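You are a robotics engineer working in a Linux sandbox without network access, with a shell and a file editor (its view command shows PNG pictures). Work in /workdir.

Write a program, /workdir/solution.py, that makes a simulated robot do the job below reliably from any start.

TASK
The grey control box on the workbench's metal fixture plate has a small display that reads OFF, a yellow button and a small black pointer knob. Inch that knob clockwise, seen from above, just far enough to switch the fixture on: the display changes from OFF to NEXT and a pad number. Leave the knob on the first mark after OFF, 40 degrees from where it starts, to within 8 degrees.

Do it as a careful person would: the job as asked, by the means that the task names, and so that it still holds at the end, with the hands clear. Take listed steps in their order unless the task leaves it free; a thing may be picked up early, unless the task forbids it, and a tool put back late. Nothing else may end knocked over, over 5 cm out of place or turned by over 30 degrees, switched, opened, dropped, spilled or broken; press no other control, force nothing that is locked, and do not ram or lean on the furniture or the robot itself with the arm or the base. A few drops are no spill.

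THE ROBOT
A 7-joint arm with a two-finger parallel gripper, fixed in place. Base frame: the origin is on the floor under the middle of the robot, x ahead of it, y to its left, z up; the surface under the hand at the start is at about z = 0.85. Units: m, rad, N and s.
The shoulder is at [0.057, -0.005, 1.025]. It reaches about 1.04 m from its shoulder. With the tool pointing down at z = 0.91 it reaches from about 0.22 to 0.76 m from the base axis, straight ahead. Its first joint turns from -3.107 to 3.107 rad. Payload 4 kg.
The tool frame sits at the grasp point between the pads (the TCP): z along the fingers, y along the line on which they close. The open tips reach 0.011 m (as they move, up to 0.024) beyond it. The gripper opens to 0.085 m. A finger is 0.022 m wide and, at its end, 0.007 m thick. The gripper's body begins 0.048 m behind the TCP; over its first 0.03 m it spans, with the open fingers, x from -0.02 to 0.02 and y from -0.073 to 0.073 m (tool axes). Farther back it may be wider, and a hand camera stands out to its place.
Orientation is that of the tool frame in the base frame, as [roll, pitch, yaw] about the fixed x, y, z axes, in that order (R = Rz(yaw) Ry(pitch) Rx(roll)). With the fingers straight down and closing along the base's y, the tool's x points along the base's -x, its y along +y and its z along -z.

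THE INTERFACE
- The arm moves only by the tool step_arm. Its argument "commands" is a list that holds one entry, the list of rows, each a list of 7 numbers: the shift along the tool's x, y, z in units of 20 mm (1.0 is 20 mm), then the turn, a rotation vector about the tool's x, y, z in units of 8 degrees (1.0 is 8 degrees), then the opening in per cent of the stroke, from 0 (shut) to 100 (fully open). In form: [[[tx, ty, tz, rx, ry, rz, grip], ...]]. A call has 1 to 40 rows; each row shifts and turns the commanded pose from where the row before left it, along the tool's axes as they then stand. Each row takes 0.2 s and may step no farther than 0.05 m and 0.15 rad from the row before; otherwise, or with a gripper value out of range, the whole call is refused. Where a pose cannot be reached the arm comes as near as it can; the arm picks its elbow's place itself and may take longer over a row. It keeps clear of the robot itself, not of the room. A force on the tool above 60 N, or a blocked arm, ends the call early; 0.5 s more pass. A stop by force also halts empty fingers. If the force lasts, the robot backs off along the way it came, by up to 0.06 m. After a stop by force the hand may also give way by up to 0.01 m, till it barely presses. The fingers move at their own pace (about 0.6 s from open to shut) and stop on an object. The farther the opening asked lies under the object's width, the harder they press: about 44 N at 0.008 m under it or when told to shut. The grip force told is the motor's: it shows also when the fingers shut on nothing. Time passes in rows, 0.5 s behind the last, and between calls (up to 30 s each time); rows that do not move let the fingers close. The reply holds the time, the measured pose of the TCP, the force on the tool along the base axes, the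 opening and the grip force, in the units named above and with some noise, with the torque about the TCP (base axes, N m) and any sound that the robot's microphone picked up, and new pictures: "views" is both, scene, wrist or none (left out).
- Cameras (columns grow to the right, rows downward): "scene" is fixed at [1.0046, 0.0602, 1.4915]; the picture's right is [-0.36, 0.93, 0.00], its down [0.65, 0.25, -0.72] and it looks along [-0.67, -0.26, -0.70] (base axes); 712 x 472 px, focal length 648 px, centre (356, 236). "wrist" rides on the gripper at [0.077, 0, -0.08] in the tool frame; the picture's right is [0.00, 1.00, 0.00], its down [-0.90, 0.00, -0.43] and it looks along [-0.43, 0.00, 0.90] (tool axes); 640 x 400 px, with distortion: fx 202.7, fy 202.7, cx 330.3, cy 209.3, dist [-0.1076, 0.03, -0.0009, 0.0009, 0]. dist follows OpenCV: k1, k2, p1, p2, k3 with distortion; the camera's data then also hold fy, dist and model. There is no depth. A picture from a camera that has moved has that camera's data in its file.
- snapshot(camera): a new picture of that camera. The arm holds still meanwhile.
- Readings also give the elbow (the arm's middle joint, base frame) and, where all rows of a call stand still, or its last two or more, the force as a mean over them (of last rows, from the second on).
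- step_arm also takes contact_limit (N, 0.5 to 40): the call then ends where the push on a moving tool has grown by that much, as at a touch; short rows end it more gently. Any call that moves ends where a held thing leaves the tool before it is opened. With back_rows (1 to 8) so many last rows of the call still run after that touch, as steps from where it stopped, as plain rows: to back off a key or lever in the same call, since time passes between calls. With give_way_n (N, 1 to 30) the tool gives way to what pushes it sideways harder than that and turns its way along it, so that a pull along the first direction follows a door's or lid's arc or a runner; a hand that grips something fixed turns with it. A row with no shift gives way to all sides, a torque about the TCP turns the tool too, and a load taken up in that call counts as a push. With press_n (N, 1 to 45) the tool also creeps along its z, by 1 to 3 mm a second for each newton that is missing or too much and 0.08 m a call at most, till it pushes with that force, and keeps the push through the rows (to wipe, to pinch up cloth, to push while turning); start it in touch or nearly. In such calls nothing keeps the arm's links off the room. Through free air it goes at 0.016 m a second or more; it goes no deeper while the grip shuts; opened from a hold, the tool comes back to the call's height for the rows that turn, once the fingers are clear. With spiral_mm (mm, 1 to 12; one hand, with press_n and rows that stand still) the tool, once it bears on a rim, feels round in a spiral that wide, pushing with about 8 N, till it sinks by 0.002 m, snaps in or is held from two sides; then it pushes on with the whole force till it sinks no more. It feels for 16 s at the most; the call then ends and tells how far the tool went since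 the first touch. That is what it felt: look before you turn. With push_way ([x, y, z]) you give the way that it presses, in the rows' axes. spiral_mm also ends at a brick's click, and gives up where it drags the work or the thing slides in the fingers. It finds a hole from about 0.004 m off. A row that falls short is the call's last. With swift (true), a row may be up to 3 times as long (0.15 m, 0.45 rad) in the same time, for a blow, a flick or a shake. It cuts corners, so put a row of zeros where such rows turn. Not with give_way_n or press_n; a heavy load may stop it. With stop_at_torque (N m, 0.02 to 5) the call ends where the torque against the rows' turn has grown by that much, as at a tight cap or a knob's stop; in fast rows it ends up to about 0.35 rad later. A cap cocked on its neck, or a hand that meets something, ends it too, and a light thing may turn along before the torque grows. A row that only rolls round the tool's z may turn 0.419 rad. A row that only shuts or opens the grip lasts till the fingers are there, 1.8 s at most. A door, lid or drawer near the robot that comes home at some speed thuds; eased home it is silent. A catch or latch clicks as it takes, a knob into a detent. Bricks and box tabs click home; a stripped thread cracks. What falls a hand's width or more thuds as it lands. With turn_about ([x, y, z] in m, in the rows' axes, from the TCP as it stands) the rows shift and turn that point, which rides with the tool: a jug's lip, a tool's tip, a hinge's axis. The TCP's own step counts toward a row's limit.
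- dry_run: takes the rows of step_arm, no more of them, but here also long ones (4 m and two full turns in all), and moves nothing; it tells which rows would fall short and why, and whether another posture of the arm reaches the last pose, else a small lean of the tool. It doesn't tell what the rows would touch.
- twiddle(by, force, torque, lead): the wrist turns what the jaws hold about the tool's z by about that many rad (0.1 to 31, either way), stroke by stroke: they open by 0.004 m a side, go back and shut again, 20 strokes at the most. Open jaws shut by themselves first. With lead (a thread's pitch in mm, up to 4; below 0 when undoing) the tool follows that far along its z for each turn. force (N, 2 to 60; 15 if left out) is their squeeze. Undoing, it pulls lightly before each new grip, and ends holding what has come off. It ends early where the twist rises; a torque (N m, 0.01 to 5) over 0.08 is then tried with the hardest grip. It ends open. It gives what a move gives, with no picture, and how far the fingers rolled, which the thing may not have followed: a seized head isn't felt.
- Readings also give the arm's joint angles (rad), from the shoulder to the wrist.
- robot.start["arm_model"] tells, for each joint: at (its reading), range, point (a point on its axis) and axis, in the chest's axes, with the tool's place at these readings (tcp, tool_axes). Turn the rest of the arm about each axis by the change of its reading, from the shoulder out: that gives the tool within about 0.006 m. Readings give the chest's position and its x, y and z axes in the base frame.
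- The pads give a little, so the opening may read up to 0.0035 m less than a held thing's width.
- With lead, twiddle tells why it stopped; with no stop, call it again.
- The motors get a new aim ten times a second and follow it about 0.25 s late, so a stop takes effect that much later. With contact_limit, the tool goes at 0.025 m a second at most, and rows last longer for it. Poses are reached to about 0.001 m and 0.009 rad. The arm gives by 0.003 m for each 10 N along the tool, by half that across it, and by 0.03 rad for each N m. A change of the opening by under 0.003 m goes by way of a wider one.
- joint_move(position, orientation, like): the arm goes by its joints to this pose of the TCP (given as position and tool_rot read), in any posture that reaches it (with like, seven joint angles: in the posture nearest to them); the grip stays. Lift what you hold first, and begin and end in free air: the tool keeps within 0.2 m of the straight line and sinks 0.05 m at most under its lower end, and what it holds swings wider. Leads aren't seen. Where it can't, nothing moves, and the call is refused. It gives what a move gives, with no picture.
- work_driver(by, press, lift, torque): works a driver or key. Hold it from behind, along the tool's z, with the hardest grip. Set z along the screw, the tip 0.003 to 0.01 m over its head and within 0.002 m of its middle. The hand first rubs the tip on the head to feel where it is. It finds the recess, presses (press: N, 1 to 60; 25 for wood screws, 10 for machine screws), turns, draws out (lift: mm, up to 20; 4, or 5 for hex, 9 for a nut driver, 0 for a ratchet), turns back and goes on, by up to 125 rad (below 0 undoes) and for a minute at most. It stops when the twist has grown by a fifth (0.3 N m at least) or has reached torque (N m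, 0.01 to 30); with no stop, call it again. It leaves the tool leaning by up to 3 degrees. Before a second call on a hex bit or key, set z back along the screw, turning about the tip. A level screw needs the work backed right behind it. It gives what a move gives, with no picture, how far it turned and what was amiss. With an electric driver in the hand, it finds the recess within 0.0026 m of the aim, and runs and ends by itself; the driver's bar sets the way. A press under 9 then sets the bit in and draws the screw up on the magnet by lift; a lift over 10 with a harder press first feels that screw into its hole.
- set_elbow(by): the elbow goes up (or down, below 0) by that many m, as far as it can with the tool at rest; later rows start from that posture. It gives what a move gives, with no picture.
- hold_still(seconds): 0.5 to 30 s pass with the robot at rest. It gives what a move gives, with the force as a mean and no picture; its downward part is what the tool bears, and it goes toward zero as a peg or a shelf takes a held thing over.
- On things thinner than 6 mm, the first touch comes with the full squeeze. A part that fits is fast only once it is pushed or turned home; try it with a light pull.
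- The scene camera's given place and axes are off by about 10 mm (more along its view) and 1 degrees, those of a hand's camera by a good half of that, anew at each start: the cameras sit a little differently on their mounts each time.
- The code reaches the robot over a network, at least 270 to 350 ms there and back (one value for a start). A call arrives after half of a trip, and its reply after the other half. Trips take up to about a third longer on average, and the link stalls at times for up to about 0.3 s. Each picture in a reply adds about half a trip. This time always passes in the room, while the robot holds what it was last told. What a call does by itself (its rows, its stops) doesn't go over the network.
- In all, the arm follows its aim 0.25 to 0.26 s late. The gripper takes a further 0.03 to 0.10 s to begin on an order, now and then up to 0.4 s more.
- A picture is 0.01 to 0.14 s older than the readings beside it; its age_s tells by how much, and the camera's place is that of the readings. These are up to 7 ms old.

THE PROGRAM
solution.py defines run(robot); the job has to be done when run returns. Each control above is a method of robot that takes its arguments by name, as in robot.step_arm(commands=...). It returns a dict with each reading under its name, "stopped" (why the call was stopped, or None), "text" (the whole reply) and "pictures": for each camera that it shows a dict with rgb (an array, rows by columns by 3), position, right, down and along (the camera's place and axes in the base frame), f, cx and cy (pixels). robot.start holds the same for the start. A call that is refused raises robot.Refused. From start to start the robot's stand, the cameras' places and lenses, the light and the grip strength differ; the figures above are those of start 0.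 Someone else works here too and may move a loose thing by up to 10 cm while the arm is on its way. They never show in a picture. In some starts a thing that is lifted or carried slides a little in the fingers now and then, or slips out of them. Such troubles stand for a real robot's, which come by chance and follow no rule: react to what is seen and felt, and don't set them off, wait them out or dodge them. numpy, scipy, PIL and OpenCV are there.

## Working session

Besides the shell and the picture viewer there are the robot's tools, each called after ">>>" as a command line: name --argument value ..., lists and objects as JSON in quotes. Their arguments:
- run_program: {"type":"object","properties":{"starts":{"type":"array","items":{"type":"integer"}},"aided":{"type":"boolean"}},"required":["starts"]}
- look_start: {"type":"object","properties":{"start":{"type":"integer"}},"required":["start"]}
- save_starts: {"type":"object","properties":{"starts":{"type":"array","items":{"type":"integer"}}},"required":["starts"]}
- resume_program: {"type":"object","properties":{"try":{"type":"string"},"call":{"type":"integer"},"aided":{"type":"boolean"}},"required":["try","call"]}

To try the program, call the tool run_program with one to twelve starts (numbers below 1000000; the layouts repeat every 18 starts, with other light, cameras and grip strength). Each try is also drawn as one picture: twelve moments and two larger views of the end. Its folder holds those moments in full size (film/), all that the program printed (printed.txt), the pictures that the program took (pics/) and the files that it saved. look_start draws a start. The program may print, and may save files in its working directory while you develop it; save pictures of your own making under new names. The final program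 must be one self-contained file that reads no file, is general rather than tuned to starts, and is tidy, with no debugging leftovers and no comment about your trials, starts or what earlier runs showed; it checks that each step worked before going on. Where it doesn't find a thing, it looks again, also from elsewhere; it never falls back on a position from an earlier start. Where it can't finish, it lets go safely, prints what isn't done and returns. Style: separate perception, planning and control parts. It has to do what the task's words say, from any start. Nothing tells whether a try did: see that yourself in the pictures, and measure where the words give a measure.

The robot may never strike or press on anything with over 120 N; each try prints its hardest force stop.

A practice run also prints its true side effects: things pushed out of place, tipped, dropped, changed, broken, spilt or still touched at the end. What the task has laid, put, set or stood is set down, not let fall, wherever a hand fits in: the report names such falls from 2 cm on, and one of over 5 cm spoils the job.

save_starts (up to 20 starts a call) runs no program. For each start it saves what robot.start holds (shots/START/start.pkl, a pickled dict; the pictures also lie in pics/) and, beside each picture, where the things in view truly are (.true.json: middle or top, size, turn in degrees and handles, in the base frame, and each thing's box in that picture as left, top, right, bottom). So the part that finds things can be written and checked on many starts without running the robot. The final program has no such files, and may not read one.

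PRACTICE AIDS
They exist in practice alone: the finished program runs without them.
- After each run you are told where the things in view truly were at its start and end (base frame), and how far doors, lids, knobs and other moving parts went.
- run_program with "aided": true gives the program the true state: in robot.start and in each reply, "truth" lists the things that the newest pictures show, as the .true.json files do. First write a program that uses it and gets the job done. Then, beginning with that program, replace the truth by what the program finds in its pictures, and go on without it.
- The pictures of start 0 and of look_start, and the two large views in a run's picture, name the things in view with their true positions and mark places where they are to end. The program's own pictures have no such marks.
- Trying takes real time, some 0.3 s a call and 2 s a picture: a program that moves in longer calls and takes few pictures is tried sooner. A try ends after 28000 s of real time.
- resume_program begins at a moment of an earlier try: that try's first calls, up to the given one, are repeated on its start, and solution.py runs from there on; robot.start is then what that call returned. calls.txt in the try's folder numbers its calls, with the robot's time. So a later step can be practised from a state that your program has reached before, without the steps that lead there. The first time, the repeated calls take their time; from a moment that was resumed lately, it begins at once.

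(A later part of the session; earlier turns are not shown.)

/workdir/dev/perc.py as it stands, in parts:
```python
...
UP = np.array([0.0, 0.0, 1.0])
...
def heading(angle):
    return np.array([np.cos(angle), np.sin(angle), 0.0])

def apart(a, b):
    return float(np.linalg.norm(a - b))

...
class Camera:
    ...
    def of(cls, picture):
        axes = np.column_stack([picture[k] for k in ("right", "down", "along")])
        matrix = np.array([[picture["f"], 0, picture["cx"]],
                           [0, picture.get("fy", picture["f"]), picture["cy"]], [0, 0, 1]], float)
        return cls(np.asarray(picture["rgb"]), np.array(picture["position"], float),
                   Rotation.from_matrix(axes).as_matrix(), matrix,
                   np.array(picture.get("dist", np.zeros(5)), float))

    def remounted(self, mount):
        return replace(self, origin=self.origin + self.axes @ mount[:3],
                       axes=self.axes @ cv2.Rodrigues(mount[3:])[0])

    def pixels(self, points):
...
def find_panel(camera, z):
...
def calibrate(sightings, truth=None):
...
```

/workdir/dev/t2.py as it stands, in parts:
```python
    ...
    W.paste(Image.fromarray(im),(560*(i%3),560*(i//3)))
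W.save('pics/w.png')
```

```bash
cd /workdir; cat > dev/knob.py <<'E'
from perc import *
# r, skirt top, half len, half width, bar top, chamfer, stripe from, stripe to, stripe halfw, bar bottom, offset
DIM=np.array([0.013,0.004,0.016,0.0045,0.018,0.001,0.004,0.015,0.0012,0.003,0.0])
def solids(pose,dim):
    r,st,hl,hw,bt,ch,s0,s1,sw,bb,off=dim
    foot,ang=pose[:3],pose[3]
    a=np.linspace(0,2*np.pi,32,endpoint=False)
    skirt=np.array([(r*np.cos(t),r*np.sin(t),z) for t in a for z in (0,st)])
    signs=np.array([(i,j,k) for i in(-1,1) for j in(-1,1) for k in(-1,1)])
    half=np.array([hl,hw,(bt-bb)/2])
    bar=np.vstack([signs*(half-ch*(1-e)) for e in np.eye(3)])+[off,0,(bt+bb)/2]
    stripe=np.array([(s0,-sw,bt),(s1,-sw,bt),(s1,sw,bt),(s0,sw,bt)])
    R=np.array([heading(ang),heading(ang+np.pi/2),UP])
    return [foot+v@R for v in(skirt,bar,stripe)]
def edge_dist(verts,px):
    hull=verts[cv2.convexHull(verts.astype(np.float32),returnPoints=False)[:,0]]
    e=np.roll(hull,-1,0)-hull
    n=np.c_[e[:,1],-e[:,0]]/np.maximum(np.linalg.norm(e,axis=1),1e-9)[:,None]
    return px@n.T-(hull*n).sum(1)
def window(cam,pose,dim):
    c=cam.pixels(pose[:3]+0.009*UP)
    rad=cam.matrix[0,0]*0.022/apart(cam.origin,pose[:3])
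    v,u=np.mgrid[:cam.rgb.shape[0],:cam.rgb.shape[1]]
    m=np.hypot(u-c[0],v-c[1])<rad
    g=cam.rgb[m].mean(-1)
    return np.c_[u[m],v[m]].astype(float),g/np.percentile(g,85)
def misfit(cam,win,pose,blur,dim,ret=False):
    px,g=win
    sk,bar,st=[edge_dist(cam.pixels(v),px) for v in solids(pose,dim)]
    d=np.minimum(sk.max(1),bar.max(1))
    S=ndtr(-d/blur); T=ndtr(-st/blur).prod(1)
    q=(px-px.mean(0))/20
    A=np.c_[1-S,(1-S)[:,None]*q,(1-S)*np.exp(-np.maximum(d,0)/5),S,S[:,None]*q,T]
    co=np.linalg.lstsq(A,g,rcond=None)[0]
    if ret: return A@co
    return A@co-g
E
cat > dev/t4.py <<'E'
import sys; sys.path.insert(0,'dev')
from knob import *
import pickle,time
np.set_printoptions(suppress=True,linewidth=200,precision=2)
for s in [1,6,12,13,4]:
    K,log=pickle.load(open(f'runs/004_start{s}/log.pkl','rb'))
    S={n:find_panel(Camera.of(r['pictures']['wrist']),0.915) for n,r in log[1:]}
    m,cap,gl,rms,sd=calibrate(list(S.values()))
    cams=[S[n].camera.remounted(m) for n in 'abcdef']
    pose=np.r_[K[:2],0.911,np.radians(60)]
    wins=[window(c,pose,DIM) for c in cams]
    def res(p): return np.concatenate([misfit(c,w,p[:4],p[4],np.r_[p[5:],0]) for c,w in zip(cams,wins)])
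    t=time.time()
    f=least_squares(res,np.r_[pose,0.8,DIM[:-1]],x_scale=np.r_[[1e-3]*3,0.05,0.3,[1e-3]*10],loss='soft_l1',f_scale=0.05,max_nfev=30)
    print(s,(f.x[:3]-pose[:3])*1e3,np.degrees(f.x[3]).round(2),f.x[4].round(2),f.x[5:]*1e3,np.sqrt(np.mean(f.fun**2)).round(3),'cap dz',round((cap[2]-f.x[2])*1e3,1),'glass dz',round((gl[2]-f.x[2])*1e3,1),round(time.time()-t))
E
python3 dev/t4.py
```

```text
1 [0.07 0.15 0.83] 60.89 0.59 [13.82  4.83 16.92  4.18 18.84  2.16  2.84 15.32  1.22  5.53] 0.103 cap dz 7.8 glass dz 2.9 6
6 [0.38 0.65 1.12] 60.72 0.47 [13.82  4.96 16.8   4.22 18.84  2.05  2.8  15.18  1.21  5.33] 0.101 cap dz 7.7 glass dz 2.7 7
12 [-0.53 -0.4   0.27] 60.83 0.54 [13.78  4.95 16.68  4.17 18.77  1.98  2.94 15.2   1.12  5.58] 0.106 cap dz 7.6 glass dz 2.9 6
13 [-0.22 -0.45  0.52] 60.94 0.64 [13.74  4.91 16.95  4.25 18.77  2.19  2.96 15.42  1.19  5.61] 0.098 cap dz 7.8 glass dz 2.5 6
4 [-0.08  0.4   0.68] 61.1 1.1 [13.56  4.73 16.72  3.99 18.61  2.05  2.79 15.54  1.45  5.08] 0.087 cap dz 7.0 glass dz 3.0 5
```

```bash
cd /workdir; cat > dev/t5.py <<'E'
import sys; sys.path.insert(0,'dev')
from knob import *
import pickle,time
from PIL import Image
np.set_printoptions(suppress=True,linewidth=200,precision=2)
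DIM=np.array([13.8,4.9,16.8,4.2,18.8,2.0,2.9,15.3,1.2,5.3,0])*1e-3
def window2(cam,pose,margin=0.004):
    c=np.round(cam.pixels(pose[:3]+0.009*UP))
    sc=cam.matrix[0,0]/apart(cam.origin,pose[:3])
    r=int(sc*0.03)
    px=np.mgrid[-r:r+1,-r:r+1].reshape(2,-1).T+c
    sk,bar,_=[edge_dist(cam.pixels(v),px).max(1) for v in solids(pose,DIM)]
    px=px[np.minimum(sk,bar)<margin*sc]
    g=cam.rgb[px[:,1].astype(int),px[:,0].astype(int)].mean(-1)
    return px,g/np.percentile(g,90)
names=sys.argv[1].split(',')
W=Image.new('RGB',(240*6,120*8))
for j,s in enumerate([1,2,4,6,9,11,12,13]):
    K,log=pickle.load(open(f'runs/004_start{s}/log.pkl','rb'))
    S={n:find_panel(Camera.of(r['pictures']['wrist']),0.915) for n,r in log[1:] if n in names}
    m,cap,gl,rms,sd=calibrate(list(S.values()))
    cams=[S[n].camera for n in names]
    true=np.r_[K[:2],0.911,np.radians(60)]
    pose=true.copy()
    for it in range(2):
        rc=[c.remounted(m) for c in cams]
        wins=[window2(c,pose) for c in rc]
        def res(p): return np.concatenate([misfit(c,w,p[:4],p[4],DIM) for c,w in zip(rc,wins)])
        f=least_squares(res,np.r_[pose,0.8],x_scale=np.r_[[1e-3]*3,0.05,0.3],loss='soft_l1',f_scale=0.05,max_nfev=12)
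        pose=f.x[:4]
    out=f"{s} seq {(f.x[:3]-true[:3])*1e3} {np.degrees(f.x[3]):.2f} blur {f.x[4]:.2f} rms {np.sqrt(np.mean(f.fun**2)):.3f}"
    seen = [(x.camera, i, x.camera.pixels(b.centre)) for x in S.values() for i, b in enumerate((x.cap, x.glass)) if b]
    def res2(p):
        marks=p[6:12].reshape(2,3)
        a=[(c.remounted(p[:6]).pixels(marks[i]) - px)/(0.15,0.3)[i] for c,i,px in seen]
        b=[misfit(c.remounted(p[:6]),w,p[12:16],p[16],DIM)/0.25 for c,w in zip(cams,wins)]
        return np.concatenate(a+b+[p[:3]/0.008,p[3:6]/0.01])
    t=time.time()
    g=least_squares(res2,np.r_[m,cap,gl,f.x],x_scale=np.r_[[1e-3]*3,[5e-3]*3,[1e-3]*9,0.05,0.3],loss='soft_l1',f_scale=0.5,max_nfev=12)
    print(out,'| joint',(g.x[12:15]-true[:3])*1e3,np.degrees(g.x[15]).round(2),g.x[:3]*1e3,round(time.time()-t,1))
    for i,(c,w) in enumerate(zip(rc,wins)):
        im=np.zeros((60,120)); q=(w[0]-w[0].min(0)).astype(int)
        im[q[:,1],q[:,0]]=w[1]; im[q[:,1],q[:,0]+60]=misfit(c,w,pose,f.x[4],DIM,True)
        W.paste(Image.fromarray((im*220).clip(0,255).astype(np.uint8)).resize((240,120),0),(240*i,120*j))
W.save('pics/w.png')
E
python3 dev/t5.py far,a,b,c,e; python3 dev/t5.py far,a,b,c,e,f
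```

```text
1 seq [0.07 0.33 1.13] 60.89 blur 0.60 rms 0.077 | joint [0.01 0.14 0.87] 61.25 [-4.34 -1.59 14.22] 2.1
2 seq [-0.55  0.25  0.22] 60.99 blur 0.98 rms 0.061 | joint [-0.49  0.32  0.48] 60.68 [ 0.05 -2.15 -2.03] 2.7
4 seq [-0.08  0.57  0.87] 60.90 blur 1.24 rms 0.060 | joint [-0.14  0.53  0.91] 61.03 [ 0.91 -0.11 -0.01] 2.5
6 seq [0.43 0.61 1.16] 60.55 blur 0.49 rms 0.077 | joint [0.46 0.57 1.14] 60.5 [-4.51  4.24 -5.36] 2.7
9 seq [0.46 0.39 0.59] 61.00 blur 1.05 rms 0.064 | joint [0.23 0.24 0.45] 61.57 [2.17 1.79 6.01] 2.3
11 seq [-0.32  0.38  0.48] 61.31 blur 1.07 rms 0.059 | joint [-0.38  0.4   0.45] 61.62 [  1.85   0.55 -14.09] 1.8
12 seq [-0.55 -0.27  0.6 ] 60.80 blur 0.52 rms 0.076 | joint [-0.53 -0.34  0.67] 60.68 [-6.72  0.68  5.09] 1.8
13 seq [-0.2  -0.33  0.8 ] 60.68 blur 0.67 rms 0.074 | joint [-0.22 -0.34  0.65] 60.75 [ 3.48 -2.07 -8.96] 1.4
1 seq [-0.02  0.19  0.88] 60.94 blur 0.61 rms 0.071 | joint [0.08 0.11 0.82] 60.82 [-4.39 -1.92 14.38] 2.6
2 seq [-0.61  0.25  0.11] 60.99 blur 0.98 rms 0.059 | joint [-0.47  0.3   0.36] 60.4 [ 0.28 -2.42 -1.63] 3.5
4 seq [-0.18  0.47  0.72] 60.83 blur 1.26 rms 0.057 | joint [-0.08  0.49  0.87] 60.64 [ 0.86 -0.5   0.2 ] 3.4
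6 seq [0.31 0.66 1.23] 60.71 blur 0.48 rms 0.075 | joint [0.41 0.59 1.2 ] 60.54 [-4.55  4.45 -5.52] 2.9
9 seq [0.36 0.17 0.15] 60.98 blur 1.08 rms 0.058 | joint [0.34 0.12 0.24] 60.97 [2.42 1.03 7.28] 2.8
11 seq [-0.29  0.37  0.38] 60.93 blur 1.05 rms 0.057 | joint [-0.24  0.34  0.41] 60.85 [  1.8   -0.21 -13.51] 2.6
12 seq [-0.63 -0.34  0.47] 60.81 blur 0.54 rms 0.073 | joint [-0.56 -0.34  0.58] 60.51 [-6.54  0.65  5.29] 3.5
13 seq [-0.29 -0.35  0.78] 60.77 blur 0.67 rms 0.070 | joint [-0.29 -0.33  0.63] 60.93 [ 3.68 -1.84 -8.79] 2.7
```

View /workdir/pics/w.png

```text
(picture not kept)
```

```bash
cd /workdir; cat > solution.py <<'E'
"""Switch the fixture on: turn the control box's pointer knob one mark clockwise.

The box is found by its yellow button, black knob and green display. Several
hand-camera views then give the camera's true mount and the knob's pose. The
fingers take the knob by its bar and inch it round, and a last look checks the
pointer and the display.
"""
from dataclasses import dataclass, replace
from itertools import product
from typing import Optional

import cv2
import numpy as np
from scipy import ndimage
from scipy.optimize import least_squares
from scipy.spatial.transform import Rotation
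from scipy.special import ndtr

DEG = np.pi / 180
UP = np.array([0.0, 0.0, 1.0])

# The job.
TURN = 40 * DEG
TURN_TOLERANCE = 4 * DEG
ATTEMPTS = 3

# The things, in metres. Heights of the knob's parts are above the box's face.
BENCH_Z = 0.85
PANEL_ABOVE_BENCH = 0.065
CAP_TOP = 0.008
SKIRT_RADIUS, SKIRT_TOP = 0.0138, 0.005
BAR_HALF_LENGTH, BAR_HALF_WIDTH, BAR_TOP, BAR_CHAMFER = 0.0168, 0.0042, 0.0188, 0.002
STRIPE_FROM, STRIPE_TO, STRIPE_HALF_WIDTH = 0.003, 0.0153, 0.0012


class Trouble(Exception):
    """A step did not work and the job cannot go on."""


def heading(angle):
    return np.array([np.cos(angle), np.sin(angle), 0.0])


def apart(a, b):
    return float(np.linalg.norm(a - b))


def wrap(angle, period=2 * np.pi):
    return (angle + period / 2) % period - period / 2


# ---------------------------------------------------------------- perception

CELL = 0.0005  # metres per pixel of a plan view
YELLOW = 0.42


@dataclass(frozen=True)
class Camera:
    """One picture with the pose and the lens that took it."""

    rgb: np.ndarray
    origin: np.ndarray
    axes: np.ndarray
    matrix: np.ndarray
    dist: np.ndarray

    @classmethod
    def of(cls, picture):
        axes = np.column_stack([picture[key] for key in ("right", "down", "along")])
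        matrix = np.array([[picture["f"], 0, picture["cx"]],
                           [0, picture.get("fy", picture["f"]), picture["cy"]],
                           [0, 0, 1]], float)
        return cls(np.asarray(picture["rgb"]), np.array(picture["position"], float),
                   Rotation.from_matrix(axes).as_matrix(), matrix,
                   np.array(picture.get("dist", np.zeros(5)), float))

    def remounted(self, mount):
        """The camera shifted by mount[:3] and turned by mount[3:], in its own axes."""
        return replace(self, origin=self.origin + self.axes @ mount[:3],
                       axes=self.axes @ cv2.Rodrigues(mount[3:])[0])

    def pixels(self, points):
        local = (points - self.origin) @ self.axes
        x, y = np.moveaxis(local[..., :2] / np.maximum(local[..., 2:], 1e-3), -1, 0)
        k1, k2, p1, p2, k3 = self.dist
        r2 = x * x + y * y
        gain = 1 + r2 * (k1 + r2 * (k2 + r2 * k3))
        u = x * gain + 2 * p1 * x * y + p2 * (r2 + 2 * x * x)
        v = y * gain + p1 * (r2 + 2 * y * y) + 2 * p2 * x * y
        return np.stack([u, v], -1) * np.diag(self.matrix)[:2] + self.matrix[:2, 2]

    def on_level(self, pixel, z):
        """Where a pixel's ray meets the height z, or None if it hardly points down."""
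        ideal = cv2.undistortPoints(np.array([[pixel]], float), self.matrix, self.dist)[0, 0]
        ray = self.axes @ np.append(ideal, 1.0)
        if ray[2] > -0.2:
            return None
        return self.origin + ray * (z - self.origin[2]) / ray[2]

    def plan_view(self, centre, half_length, half_width, angle=0.0):
        """A level patch as seen from straight above, and the place of each of its pixels."""
        along = np.arange(-half_length, half_length, CELL)[None, :, None]
        across = np.arange(half_width, -half_width, -CELL)[:, None, None]
        points = centre + along * heading(angle) + across * heading(angle + np.pi / 2)
        rgb = cv2.remap(self.rgb, self.pixels(points).astype(np.float32), None, cv2.INTER_CUBIC)
        return cv2.GaussianBlur(rgb.astype(np.float32), (0, 0), 1.0), points


class Blob:
    """The convex hull of a region in a plan view, measured in metres."""

    def __init__(self, contour, points):
        hull = cv2.convexHull(contour)
        self.mask = cv2.drawContours(np.zeros(points.shape[:2], np.uint8), [hull], -1, 1, -1)
        self.centre = points[self.mask > 0].mean(0)
        corners = cv2.boxPoints(cv2.minAreaRect(hull))
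        short, long = sorted(np.diff(corners[:3], axis=0) * CELL, key=np.linalg.norm)
        self.short, self.long = np.linalg.norm(short), np.linalg.norm(long)
        self.angle = np.arctan2(-long[1], long[0])
        self.fill = cv2.contourArea(hull) * CELL ** 2 / (self.short * self.long)


@dataclass(frozen=True)
class Sighting:
    """The control box in one picture: the button's cap, the knob and the display's glass."""

    camera: Camera
    cap: Blob
    knob: Blob
    glass: Optional[Blob]
    score: float


@dataclass(frozen=True)
class Knob:
    foot: np.ndarray  # where its axis meets the box's face
    angle: float      # the pointer's heading, anticlockwise seen from above


def yellowness(rgb):
    rgb = rgb.astype(np.float32)
    return (rgb[..., :2].min(-1) - rgb[..., 2]) / (rgb.max(-1) + 20)


def disc(diameter):
    size = int(diameter / CELL) | 1
    return cv2.getStructuringElement(cv2.MORPH_ELLIPSE, (size, size))


def blobs(mask, points, least_area):
    contours, _ = cv2.findContours(mask.astype(np.uint8), cv2.RETR_LIST, cv2.CHAIN_APPROX_NONE)
    # Outer contours have a negative signed area, those of holes a positive one.
    return [Blob(c, points) for c in contours if -cv2.contourArea(c, True) * CELL ** 2 > least_area]


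def find_cap(rgb, points, spot):
    for blob in blobs(yellowness(rgb) > YELLOW, points, 1e-4):
        if apart(blob.centre, spot) < 0.008 and 0.6 * blob.long < blob.short and blob.long < 0.034:
            return blob
    return None


def find_dark_knob(rgb, points, cap):
    """The best black lump on a grey face beside the cap, as (score, blob, face colour)."""
    grey = rgb.mean(-1)
    ground = cv2.morphologyEx(grey, cv2.MORPH_CLOSE, np.ones(disc(0.04).shape, np.uint8))
    dark = cv2.morphologyEx((grey < 0.55 * ground).astype(np.uint8), cv2.MORPH_OPEN, disc(0.005))
    found = []
    for blob in blobs(dark, points, 2.5e-4):
        if not (0.035 < apart(blob.centre, cap.centre) < 0.075 and blob.short > 0.018 and blob.long < 0.06):
            continue
        rim = cv2.dilate(blob.mask, disc(0.014)) > cv2.dilate(blob.mask, disc(0.006))
        face = np.median(rgb[rim], axis=0) + 1
        black = np.median(rgb[blob.mask > 0], axis=0) / face
        score = 1 - black.mean() - np.ptp(black) - np.ptp(face) / face.max()
        if score > 0.3:
            found.append((score, blob, face))
    return max(found, key=lambda entry: entry[0], default=None)


def find_glass(rgb, points, knob, face):
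    red, green, blue = np.moveaxis(rgb / face, -1, 0)
    pale_green = (green - (red + blue) / 2 > 0.05) & (green > red) & (blue > 0.65 * green)
    mask = cv2.morphologyEx(pale_green.astype(np.uint8), cv2.MORPH_OPEN, disc(0.001))
    for blob in blobs(cv2.morphologyEx(mask, cv2.MORPH_CLOSE, disc(0.007)), points, 1.2e-3):
        if (0.06 < blob.long < 0.11 and 2 < blob.long / blob.short < 3.5 and blob.fill > 0.9
                and apart(blob.centre, knob.centre) < 0.11):
            return blob
    return None


def examine(camera, spot):
    """The control box, if the yellow thing at this spot is its button."""
    rgb, points = camera.plan_view(spot, 0.15, 0.15)
    cap = find_cap(rgb, points, spot)
    lump = cap and find_dark_knob(rgb, points, cap)
    if not lump:
        return None
    score, knob, face = lump
    glass = find_glass(rgb, points, knob, face)
    return Sighting(camera, cap, knob, glass, score + (glass is not None))


def find_box(camera, z):
    """The best sighting of the control box, whose controls lie at about the height z."""
    labels, _ = ndimage.label(yellowness(camera.rgb) > YELLOW)
    found = []
    for label, box in enumerate(ndimage.find_objects(labels), 1):
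        rows, cols = np.nonzero(labels[box] == label)
        if len(rows) >= 20:
            spot = camera.on_level((box[1].start + cols.mean(), box[0].start + rows.mean()), z)
            if spot is not None:
                found.append(examine(camera, spot))
    return max(filter(None, found), key=lambda sighting: sighting.score, default=None)


def calibrate(sightings):
    """The hand camera's mount error that makes all sightings agree.

    Returns it with the places of the cap and the glass and the misfit in pixels.
    """
    seen = [(s.camera, mark, s.camera.pixels(blob.centre))
            for s in sightings for mark, blob in enumerate((s.cap, s.glass)) if blob]

    def misses(p):
        marks = p[6:].reshape(2, 3)
        return np.concatenate([camera.remounted(p[:6]).pixels(marks[mark]) - pixel
                               for camera, mark, pixel in seen])

    def residuals(p):
        return np.concatenate([misses(p) / 0.25, p[:3] / 0.008, p[3:6] / 0.01])

    first = next(s for s in sightings if s.glass)
    guess = np.concatenate([np.zeros(6), first.cap.centre, first.glass.centre])
    p = least_squares(residuals, guess, x_scale=0.01, loss="soft_l1", f_scale=2).x
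    return p[:6], p[6:9], p[9:], float(np.sqrt(np.mean(misses(p) ** 2)))


def knob_solids():
    """The corners of the skirt, the bar and the white stripe; x runs along the pointer."""
    skirt = [SKIRT_RADIUS * heading(a) + z * UP
             for a in np.linspace(0, 2 * np.pi, 32, endpoint=False) for z in (0, SKIRT_TOP)]
    half = np.array([BAR_HALF_LENGTH, BAR_HALF_WIDTH, (BAR_TOP - SKIRT_TOP) / 2])
    bar = [signs * (half - BAR_CHAMFER * (1 - axis)) + (BAR_TOP + SKIRT_TOP) / 2 * UP
           for signs in np.array(list(product((-1, 1), repeat=3))) for axis in np.eye(3)]
    stripe = list(product((STRIPE_FROM, STRIPE_TO), (-STRIPE_HALF_WIDTH, STRIPE_HALF_WIDTH), (BAR_TOP,)))
    return np.array(skirt), np.array(bar), np.array(stripe)


KNOB_SOLIDS = knob_solids()


def edge_distances(corners, pixels):
    """How far each pixel lies outside each edge of the corners' convex hull."""
    hull = corners[cv2.convexHull(corners.astype(np.float32), returnPoints=False)[:, 0]]
    edges = np.roll(hull, -1, axis=0) - hull
    normals = edges[:, ::-1] * (1, -1) / np.maximum(np.linalg.norm(edges, axis=1), 1e-9)[:, None]
    return pixels @ normals.T - (hull * normals).sum(1)


class KnobPatch:
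    """The pixels around the knob in one picture, to be compared with a drawing of it."""

    def __init__(self, camera, knob, margin):
        self.camera = camera
        scale = camera.matrix[0, 0] / apart(camera.origin, knob.foot)
        reach = int(0.03 * scale)
        middle = np.round(camera.pixels(knob.foot + BAR_TOP / 2 * UP))
        pixels = np.mgrid[-reach:reach + 1, -reach:reach + 1].reshape(2, -1).T + middle
        inside = ((pixels >= 0) & (pixels < camera.rgb.shape[1::-1])).all(1)
        self.pixels = pixels[inside & (self.outline(knob, pixels)[0] < margin * scale)]
        if len(self.pixels) < 50:
            raise Trouble("the knob is out of the hand camera's view")
        cols, rows = self.pixels.astype(int).T
        grey = camera.rgb[rows, cols].mean(-1)
        self.grey = grey / np.percentile(grey, 90)

    def outline(self, knob, pixels):
        """Each pixel's distance from the knob's silhouette and from the stripe's edges."""
        axes = np.array([heading(knob.angle), heading(knob.angle + np.pi / 2), UP])
        skirt, bar, stripe = (edge_distances(self.camera.pixels(knob.foot + solid @ axes), pixels)
                              for solid in KNOB_SOLIDS)
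        return np.minimum(skirt.max(1), bar.max(1)), stripe

    def misfit(self, knob, blur):
        """What is left of the picture after the best shading of face, knob and stripe."""
        distance, stripe = self.outline(knob, self.pixels)
        body = ndtr(-distance / blur)[:, None]
        ramp = np.column_stack([np.ones(len(body)), (self.pixels - self.pixels.mean(0)) / 20])
        shadow = np.exp(-np.maximum(distance, 0) / 5)[:, None]
        layers = np.column_stack([body * ramp, (1 - body) * ramp, (1 - body) * shadow,
                                  ndtr(-stripe / blur).prod(1)])
        return layers @ np.linalg.lstsq(layers, self.grey, rcond=None)[0] - self.grey


def fit_knob(cameras, foot, foot_known=False):
    """The knob's pose from calibrated pictures, and the misfit as a share of the face's brightness."""
    def misfits(patches, knob, blur):
        return np.concatenate([patch.misfit(knob, blur) for patch in patches])

    def residuals(p, patches):
        pinned = (p[:3] - foot) / (1e-4 if foot_known else 0.05)
        return np.append(misfits(patches, Knob(p[:3], p[3]), p[4]), pinned)

    patches = [KnobPatch(camera, Knob(foot, 0.0), 0.01) for camera in cameras]
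    angle = min(np.arange(0, 360, 12) * DEG,
                key=lambda a: np.sum(misfits(patches, Knob(foot, a), 1.2) ** 2))
    p = np.append(foot, [angle, 1.0])
    bounds = ([-np.inf] * 4 + [0.3], [np.inf] * 4 + [3.0])
    for margin in (0.007, 0.004):
        patches = [KnobPatch(camera, Knob(p[:3], p[3]), margin) for camera in cameras]
        fit = least_squares(residuals, p, args=(patches,), bounds=bounds, loss="soft_l1", f_scale=0.05,
                            x_scale=[1e-3, 1e-3, 1e-3, 0.05, 0.3], max_nfev=15)
        p = fit.x
    return Knob(p[:3], p[3]), float(np.sqrt(np.mean(fit.fun[:-3] ** 2)))


def locate_knob(sightings):
    """The hand camera's mount error, the knob and the glass's height; None if the views disagree."""
    if len(sightings) < 4 or sum(s.glass is not None for s in sightings) < 3:
        return None
    mount, cap, glass, scatter = calibrate(sightings)
    cameras = [s.camera.remounted(mount) for s in sightings]
    lumps = [camera.on_level(s.camera.pixels(s.knob.centre), cap[2]) for camera, s in zip(cameras, sightings)]
    knob, misfit = fit_knob(cameras, np.median(lumps, axis=0) - CAP_TOP * UP)
    if scatter > 0.8 or misfit > 0.13 or abs(cap[2] - CAP_TOP - knob.foot[2]) > 0.004:
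        return None
    return mount, knob, glass[2]


def text_signature(ink):
    """The inked part of a picture, scaled to a standard size and contrast."""
    rows, cols = np.nonzero(ink > 0.45 * np.percentile(ink, 99))
    if len(rows) < 20:
        return None
    text = cv2.resize(ink[rows.min():rows.max() + 1, cols.min():cols.max() + 1], (120, 24),
                      interpolation=cv2.INTER_AREA)
    text = cv2.GaussianBlur(text, (0, 0), 1.5)
    text -= text.mean()
    return text / (np.linalg.norm(text) + 1e-9)


def lettering(text):
    canvas = np.zeros((100, 420), np.uint8)
    cv2.putText(canvas, text, (15, 75), cv2.FONT_HERSHEY_SIMPLEX, 2.2, 255, 9)
    return text_signature(canvas.astype(np.float32))


def read_display(sighting):
    """"OFF", "NEXT" (with a pad number) or None where the display cannot be read."""
    if sighting is None or sighting.glass is None:
        return None
    glass = sighting.glass
    rgb, _ = sighting.camera.plan_view(glass.centre, 0.465 * glass.long, 0.40 * glass.short, glass.angle)
    green = rgb[..., 1]
    seen = text_signature(np.maximum(np.percentile(green, 80) - green, 0))
    if seen is None:
        return None
    texts = ["OFF"] + [f"NEXT P{pad}" for pad in range(1, 10)]
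    match, text = max((float(np.sum(lettering(text) * turned)), text)
                      for text in texts for turned in (seen, seen[::-1, ::-1]))
    return text.split()[0] if match > 0.35 else None


# ------------------------------------------------------------------ planning

FINGER_REACH = 0.024    # how far nearly shut fingertips reach beyond the TCP
TIP_CLEARANCE = 0.003   # between the fingertips and the knob's skirt
HOVER = 0.05            # of the TCP above its gripping height
GRIP_LEAD = 1.5 * DEG   # grip a little ahead, so that shutting never pushes into the OFF stop
REST_ROLL = -145 * DEG

# A view is (distance of the TCP from its target, roll, lean towards the robot). Different
# rolls and leans are what makes the camera's mount error visible.
SURVEY = [(0.09, -145 * DEG, 25 * DEG), (0.085, -150 * DEG, 0.0), (0.08, -60 * DEG, 0.0),
          (0.08, -100 * DEG, 25 * DEG)]
SURVEY_AGAIN = [(0.10, -70 * DEG, 18 * DEG), (0.08, -85 * DEG, 0.0), (0.10, -125 * DEG, 12 * DEG),
                (0.085, -135 * DEG, 0.0)]
CHECK_VIEWS = [(0.085, -150 * DEG, 0.0), (0.08, -90 * DEG, 0.0), (0.09, -125 * DEG, 15 * DEG)]
SEARCH_BEARINGS = np.array([0, -35, 35, -70, 70]) * DEG


@dataclass(frozen=True)
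class Pose:
    position: np.ndarray
    axes: np.ndarray

    def shifted(self, by):
        return Pose(self.position + by, self.axes)

    def rolled(self, angle):
        """Turned about the fingers: clockwise from above, while they point down."""
        return Pose(self.position, self.axes @ Rotation.from_rotvec(angle * UP).as_matrix())

    def turn_to(self, other):
        return Rotation.from_matrix(self.axes.T @ other.axes).as_rotvec()


def bearing_of(point):
    return np.arctan2(point[1], point[0])


def hand_axes(bearing, roll, lean=0.0):
    """Fingers down, leaning back towards the robot; roll is about the last joint's angle."""
    x = heading(bearing + roll)
    upright = np.column_stack([x, np.cross(-UP, x), -UP])
    return Rotation.from_rotvec(lean * heading(bearing - np.pi / 2)).as_matrix() @ upright


def ready_pose(bearing):
    """High above the bench's near edge, where the arm can change its posture."""
    return Pose(0.43 * heading(bearing) + (BENCH_Z + 0.31) * UP, hand_axes(bearing, REST_ROLL, 15 * DEG))


def ready_joints(bearing):
    """Elbow up, with room for the wrist to roll through all views and the turn."""
    return [bearing, 0.1, 0.0, 1.5, 0.0, 1.3, REST_ROLL]


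def overview_pose(spot):
    bearing = bearing_of(spot)
    return Pose(spot - 0.15 * heading(bearing) + 0.2 * UP, hand_axes(bearing, REST_ROLL, 15 * DEG))


def view_pose(target, view):
    distance, roll, lean = view
    axes = hand_axes(bearing_of(target), roll, lean)
    return Pose(target - distance * axes[:, 2], axes)


def view_target(sighting):
    """A point level with the knob's top and a little towards the button, to get all controls in view."""
    return 0.75 * sighting.knob.centre + 0.25 * sighting.cap.centre + (BAR_TOP - CAP_TOP) * UP


def grip_pose(knob, turn):
    """The pads flat on the bar, whichever way round leaves the wrist room for the turn."""
    bearing = bearing_of(knob.foot)
    middle = -60 * DEG + turn / 2
    roll = middle + wrap(knob.angle - np.sign(turn) * GRIP_LEAD - bearing - middle, np.pi)
    return Pose(knob.foot + (SKIRT_TOP + TIP_CLEARANCE + FINGER_REACH) * UP, hand_axes(bearing, roll))


# ------------------------------------------------------------------- control

OPEN, AJAR, PINCH = 100, 40, 5  # openings in per cent
ROW_SHIFT, ROW_TURN = 0.02, 8 * DEG
COMPLIANCE = 0.00015            # m per N, across the tool
INCH = 5 * DEG


class Arm:
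    """Moves the tool in straight lines and keeps track of the pose it was told to take."""

    def __init__(self, robot):
        self.robot = robot
        self.reading = robot.start
        self.aim = self.pose
        self.opening = OPEN

    @property
    def pose(self):
        return Pose(np.array(self.reading["position"], float),
                    Rotation.from_euler("xyz", self.reading["tool_rot"]).as_matrix())

    @property
    def force(self):
        return np.array(self.reading.get("mean force", self.reading["force"]), float)

    def is_at(self, goal):
        return (apart(self.pose.position, goal.position) < 0.004
                and np.linalg.norm(self.pose.turn_to(goal)) < 1.5 * DEG)

    def glide(self, goal, step=0.025, rest=2, **guards):
        """One straight move, then rest rows at a standstill. False if it was stopped."""
        shift, turn = goal.position - self.aim.position, self.aim.turn_to(goal)
        count = int(np.ceil(max(np.linalg.norm(shift) / step, np.linalg.norm(turn) / 0.1) - 1e-6))
        rows = []
        for i in range(count):
            axes = self.aim.axes @ Rotation.from_rotvec(turn * i / count).as_matrix()
            rows.append([*(axes.T @ shift / count / ROW_SHIFT), *(turn / count / ROW_TURN), self.opening])
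        rows += [[0] * 6 + [self.opening]] * rest
        for first in range(0, len(rows), 40):
            commands = [np.array(rows[first:first + 40], float).tolist()]
            self.reading = self.robot.step_arm(commands=commands, **guards)
            if self.reading["stopped"]:
                self.aim = self.pose
                return False
        self.aim = goal
        return True

    def move(self, goal, **options):
        """A move through free air that has to arrive."""
        for _ in range(2):
            if not self.glide(goal, **options):
                raise Trouble(f"the arm was stopped on its way ({self.reading['stopped']})")
            if self.is_at(goal):
                return
            self.aim = self.pose
        raise Trouble("the arm cannot reach a pose that it needs")

    def take_posture(self, goal, joints):
        self.reading = self.robot.joint_move(
            position=goal.position.tolist(),
            orientation=Rotation.from_matrix(goal.axes).as_euler("xyz").tolist(),
            like=[float(angle) for angle in joints])
        self.aim = goal
        if self.reading["stopped"] or not self.is_at(goal):
            self.aim = self.pose
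            raise Trouble("the arm did not reach its working posture")

    def set_opening(self, opening):
        self.opening = opening
        self.glide(self.aim, rest=6)

    def look(self, camera="wrist"):
        return Camera.of(self.robot.snapshot(camera=camera)["pictures"][camera])

    def relax(self):
        """Shift sideways until the held knob no longer pushes the hand."""
        for _ in range(4):
            push = self.force * (1, 1, 0)
            if np.linalg.norm(push) < 4:
                return
            self.glide(self.aim.shifted(np.clip(push * COMPLIANCE, -0.002, 0.002)), rest=3)
        if np.linalg.norm(self.force) > 20:
            raise Trouble("the knob pushes the hand aside")

    def let_go(self):
        """Open and rise straight up, if the hand is down at the knob."""
        if self.opening == OPEN:
            return
        self.set_opening(AJAR)
        self.move(self.aim.shifted(HOVER * UP), step=0.012)
        self.set_opening(OPEN)


def pinch_bar(arm, grip):
    """Come down around the knob's bar and shut on it. False if the bar is not in the fingers."""
    arm.move(grip.shifted(HOVER * UP))
    arm.set_opening(AJAR)
    if not (arm.glide(grip, step=0.005, contact_limit=6) and arm.is_at(grip)):
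        return False
    arm.set_opening(PINCH)
    if abs(arm.reading["width"] - 2 * BAR_HALF_WIDTH) > 0.003:
        return False
    arm.relax()
    return True


def inch_round(arm, turn):
    """Turn the held knob clockwise in small steps, never against a stop."""
    steps = int(np.ceil(abs(turn) / INCH))
    for _ in range(steps):
        if not arm.glide(arm.aim.rolled(turn / steps), rest=3, stop_at_torque=0.8):
            return
        arm.relax()


# ------------------------------------------------------------------- the job

def search(arm, pictures):
    """Find the control box and end looking at it from a safe height."""
    z = BENCH_Z + PANEL_ABOVE_BENCH

    def confirm(cameras):
        hints = filter(None, (find_box(camera, z) for camera in cameras))
        for hint in sorted(hints, key=lambda sighting: -sighting.score):
            bearing = bearing_of(hint.knob.centre)
            if not 0.4 < np.linalg.norm(hint.knob.centre[:2]) < 0.85:
                continue
            arm.take_posture(ready_pose(bearing), ready_joints(bearing))
            arm.move(overview_pose(hint.knob.centre))
            sighting = find_box(arm.look(), z)
            if sighting and sighting.glass:
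                return sighting
            arm.move(ready_pose(bearing))
        return None

    sighting = confirm(Camera.of(picture) for picture in pictures.values())
    for bearing in SEARCH_BEARINGS:
        if sighting:
            break
        arm.take_posture(ready_pose(bearing), ready_joints(bearing))
        sighting = confirm([arm.look(), arm.look("scene")])
    if not sighting:
        raise Trouble("the control box was not found")
    return sighting


def survey(arm, overview):
    """Look at the knob from several sides until the views agree on its pose."""
    sightings = [overview]
    for views in (SURVEY, SURVEY_AGAIN):
        for view in views:
            arm.move(view_pose(view_target(overview), view))
            sighting = find_box(arm.look(), overview.cap.centre[2])
            if sighting:
                sightings.append(sighting)
        result = locate_knob(sightings)
        if result:
            return result
    raise Trouble("the knob's pose could not be measured")


def inspect(arm, target, mount, foot, glass_z):
    """Measure the pointer and read the display, from further views if need be."""
    cameras, knob, text = [], None, None
    for view in CHECK_VIEWS:
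        arm.move(view_pose(target, view))
        cameras.append(arm.look().remounted(mount))
        text = text or read_display(find_box(cameras[-1], glass_z))
        fitted, misfit = fit_knob(cameras, foot, foot_known=True)
        knob = fitted if misfit < 0.13 else knob
        if knob and text and len(cameras) >= 2:
            break
    if not knob:
        raise Trouble("the knob's angle could not be checked")
    return knob, text


def switch_on(arm, pictures):
    overview = search(arm, pictures)
    mount, knob, glass_z = survey(arm, overview)
    print(f"Knob at {np.round(knob.foot, 4)}, pointing at {knob.angle / DEG:.1f} degrees.")
    off_angle, turned, text = knob.angle, 0.0, None
    for _ in range(ATTEMPTS):
        turn = TURN - turned
        if pinch_bar(arm, grip_pose(knob, turn)):
            inch_round(arm, turn - np.sign(turn) * GRIP_LEAD)
        arm.let_go()
        knob, text = inspect(arm, view_target(overview), mount, knob.foot, glass_z)
        turned = wrap(off_angle - knob.angle, np.pi)
        print(f"Knob turned by {turned / DEG:.1f} degrees; the display reads {text or 'nothing legible'}.")
        if abs(turned - TURN) < TURN_TOLERANCE:
            break
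    arm.move(overview_pose(overview.knob.centre))
    if abs(turned - TURN) >= TURN_TOLERANCE:
        raise Trouble("the knob is not on the first mark after OFF")
    if text != "NEXT":
        raise Trouble("the knob is on its mark, but the display was not seen to read NEXT")


def run(robot):
    arm = Arm(robot)
    try:
        switch_on(arm, robot.start["pictures"])
        print("Done: the fixture is on and the hand is clear.")
    except (Trouble, robot.Refused) as problem:
        print(f"Not done: {problem}.")
        try:
            arm.let_go()
        except (Trouble, robot.Refused) as further:
            print(f"The hand may not be clear: {further}.")
E
cat > dev/t6.py <<'E'
import sys; sys.path.insert(0,'.')
from solution import *
import solution as S_
import pickle,time
np.set_printoptions(suppress=True,linewidth=200,precision=2)
def scores(s):
    glass=s.glass
    rgb,_=s.camera.plan_view(glass.centre,0.465*glass.long,0.40*glass.short,glass.angle)
    g=rgb[...,1]; seen=text_signature(np.maximum(np.percentile(g,80)-g,0))
    return {t:round(max(float(np.sum(lettering(t)*x)) for x in (seen,seen[::-1,::-1])),2) for t in ('OFF','NEXT P1')}
for s in [1,2,4,6,9,11,12,13]:
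    K,log=pickle.load(open(f'runs/004_start{s}/log.pkl','rb'))
    S={n:find_box(Camera.of(r['pictures']['wrist']),0.915) for n,r in log[1:]}
    t=time.time()
    m,k,gz=locate_knob([S[n] for n in ['far','a','b','c','e']])
    print(s,(k.foot-np.r_[K[:2],0.911])*1e3,round(k.angle/DEG,2),round(time.time()-t,1),[(n,read_display(S[n]),scores(S[n])) for n in 'bc'])
log=dict(pickle.load(open('runs/003_start0/log.pkl','rb')))
for n in 'achi':
    s=find_box(Camera.of(log[n]['pictures']['wrist']),0.915); print(n,read_display(s),scores(s))
E
python3 dev/t6.py
```

```text
1 [0.09 0.32 1.11] 60.76 2.0 [('b', 'OFF', {'OFF': 0.78, 'NEXT P1': 0.11}), ('c', 'OFF', {'OFF': 0.71, 'NEXT P1': 0.17})]
2 [-0.56  0.24  0.22] 60.95 1.8 [('b', 'OFF', {'OFF': 0.76, 'NEXT P1': 0.09}), ('c', 'OFF', {'OFF': 0.73, 'NEXT P1': 0.18})]
4 [-0.11  0.55  0.88] 60.91 1.8 [('b', 'OFF', {'OFF': 0.75, 'NEXT P1': 0.11}), ('c', 'OFF', {'OFF': 0.71, 'NEXT P1': 0.16})]
6 [0.42 0.6  1.14] 60.5 2.3 [('b', 'OFF', {'OFF': 0.75, 'NEXT P1': 0.11}), ('c', 'OFF', {'OFF': 0.77, 'NEXT P1': 0.18})]
9 [0.44 0.39 0.57] 60.96 2.3 [('b', 'OFF', {'OFF': 0.74, 'NEXT P1': 0.09}), ('c', 'OFF', {'OFF': 0.72, 'NEXT P1': 0.16})]
11 [-0.34  0.38  0.46] 61.25 1.7 [('b', 'OFF', {'OFF': 0.75, 'NEXT P1': 0.11}), ('c', 'OFF', {'OFF': 0.72, 'NEXT P1': 0.19})]
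12 [-0.55 -0.29  0.61] 60.76 2.0 [('b', 'OFF', {'OFF': 0.81, 'NEXT P1': 0.11}), ('c', 'OFF', {'OFF': 0.78, 'NEXT P1': 0.18})]
13 [-0.21 -0.34  0.81] 60.6 2.0 [('b', 'OFF', {'OFF': 0.73, 'NEXT P1': 0.12}), ('c', 'OFF', {'OFF': 0.79, 'NEXT P1': 0.16})]
a OFF {'OFF': 0.76, 'NEXT P1': 0.14}
c OFF {'OFF': 0.77, 'NEXT P1': 0.17}
h NEXT {'OFF': 0.23, 'NEXT P1': 0.64}
i NEXT {'OFF': 0.14, 'NEXT P1': 0.53}
```

```bash
cd /workdir; python3 - <<'E'
s=open('solution.py').read()
s=s.replace("""    middle = -60 * DEG + turn / 2
""","""    middle = LEAST_ROLL + max(turn, 0.0) + np.pi / 2
""")
s=s.replace("REST_ROLL = -145 * DEG\n","REST_ROLL, LEAST_ROLL = -145 * DEG, -170 * DEG\n")
open('solution.py','w').write(s)
E
python3 -c "import solution"
```

```text
(no output)
```

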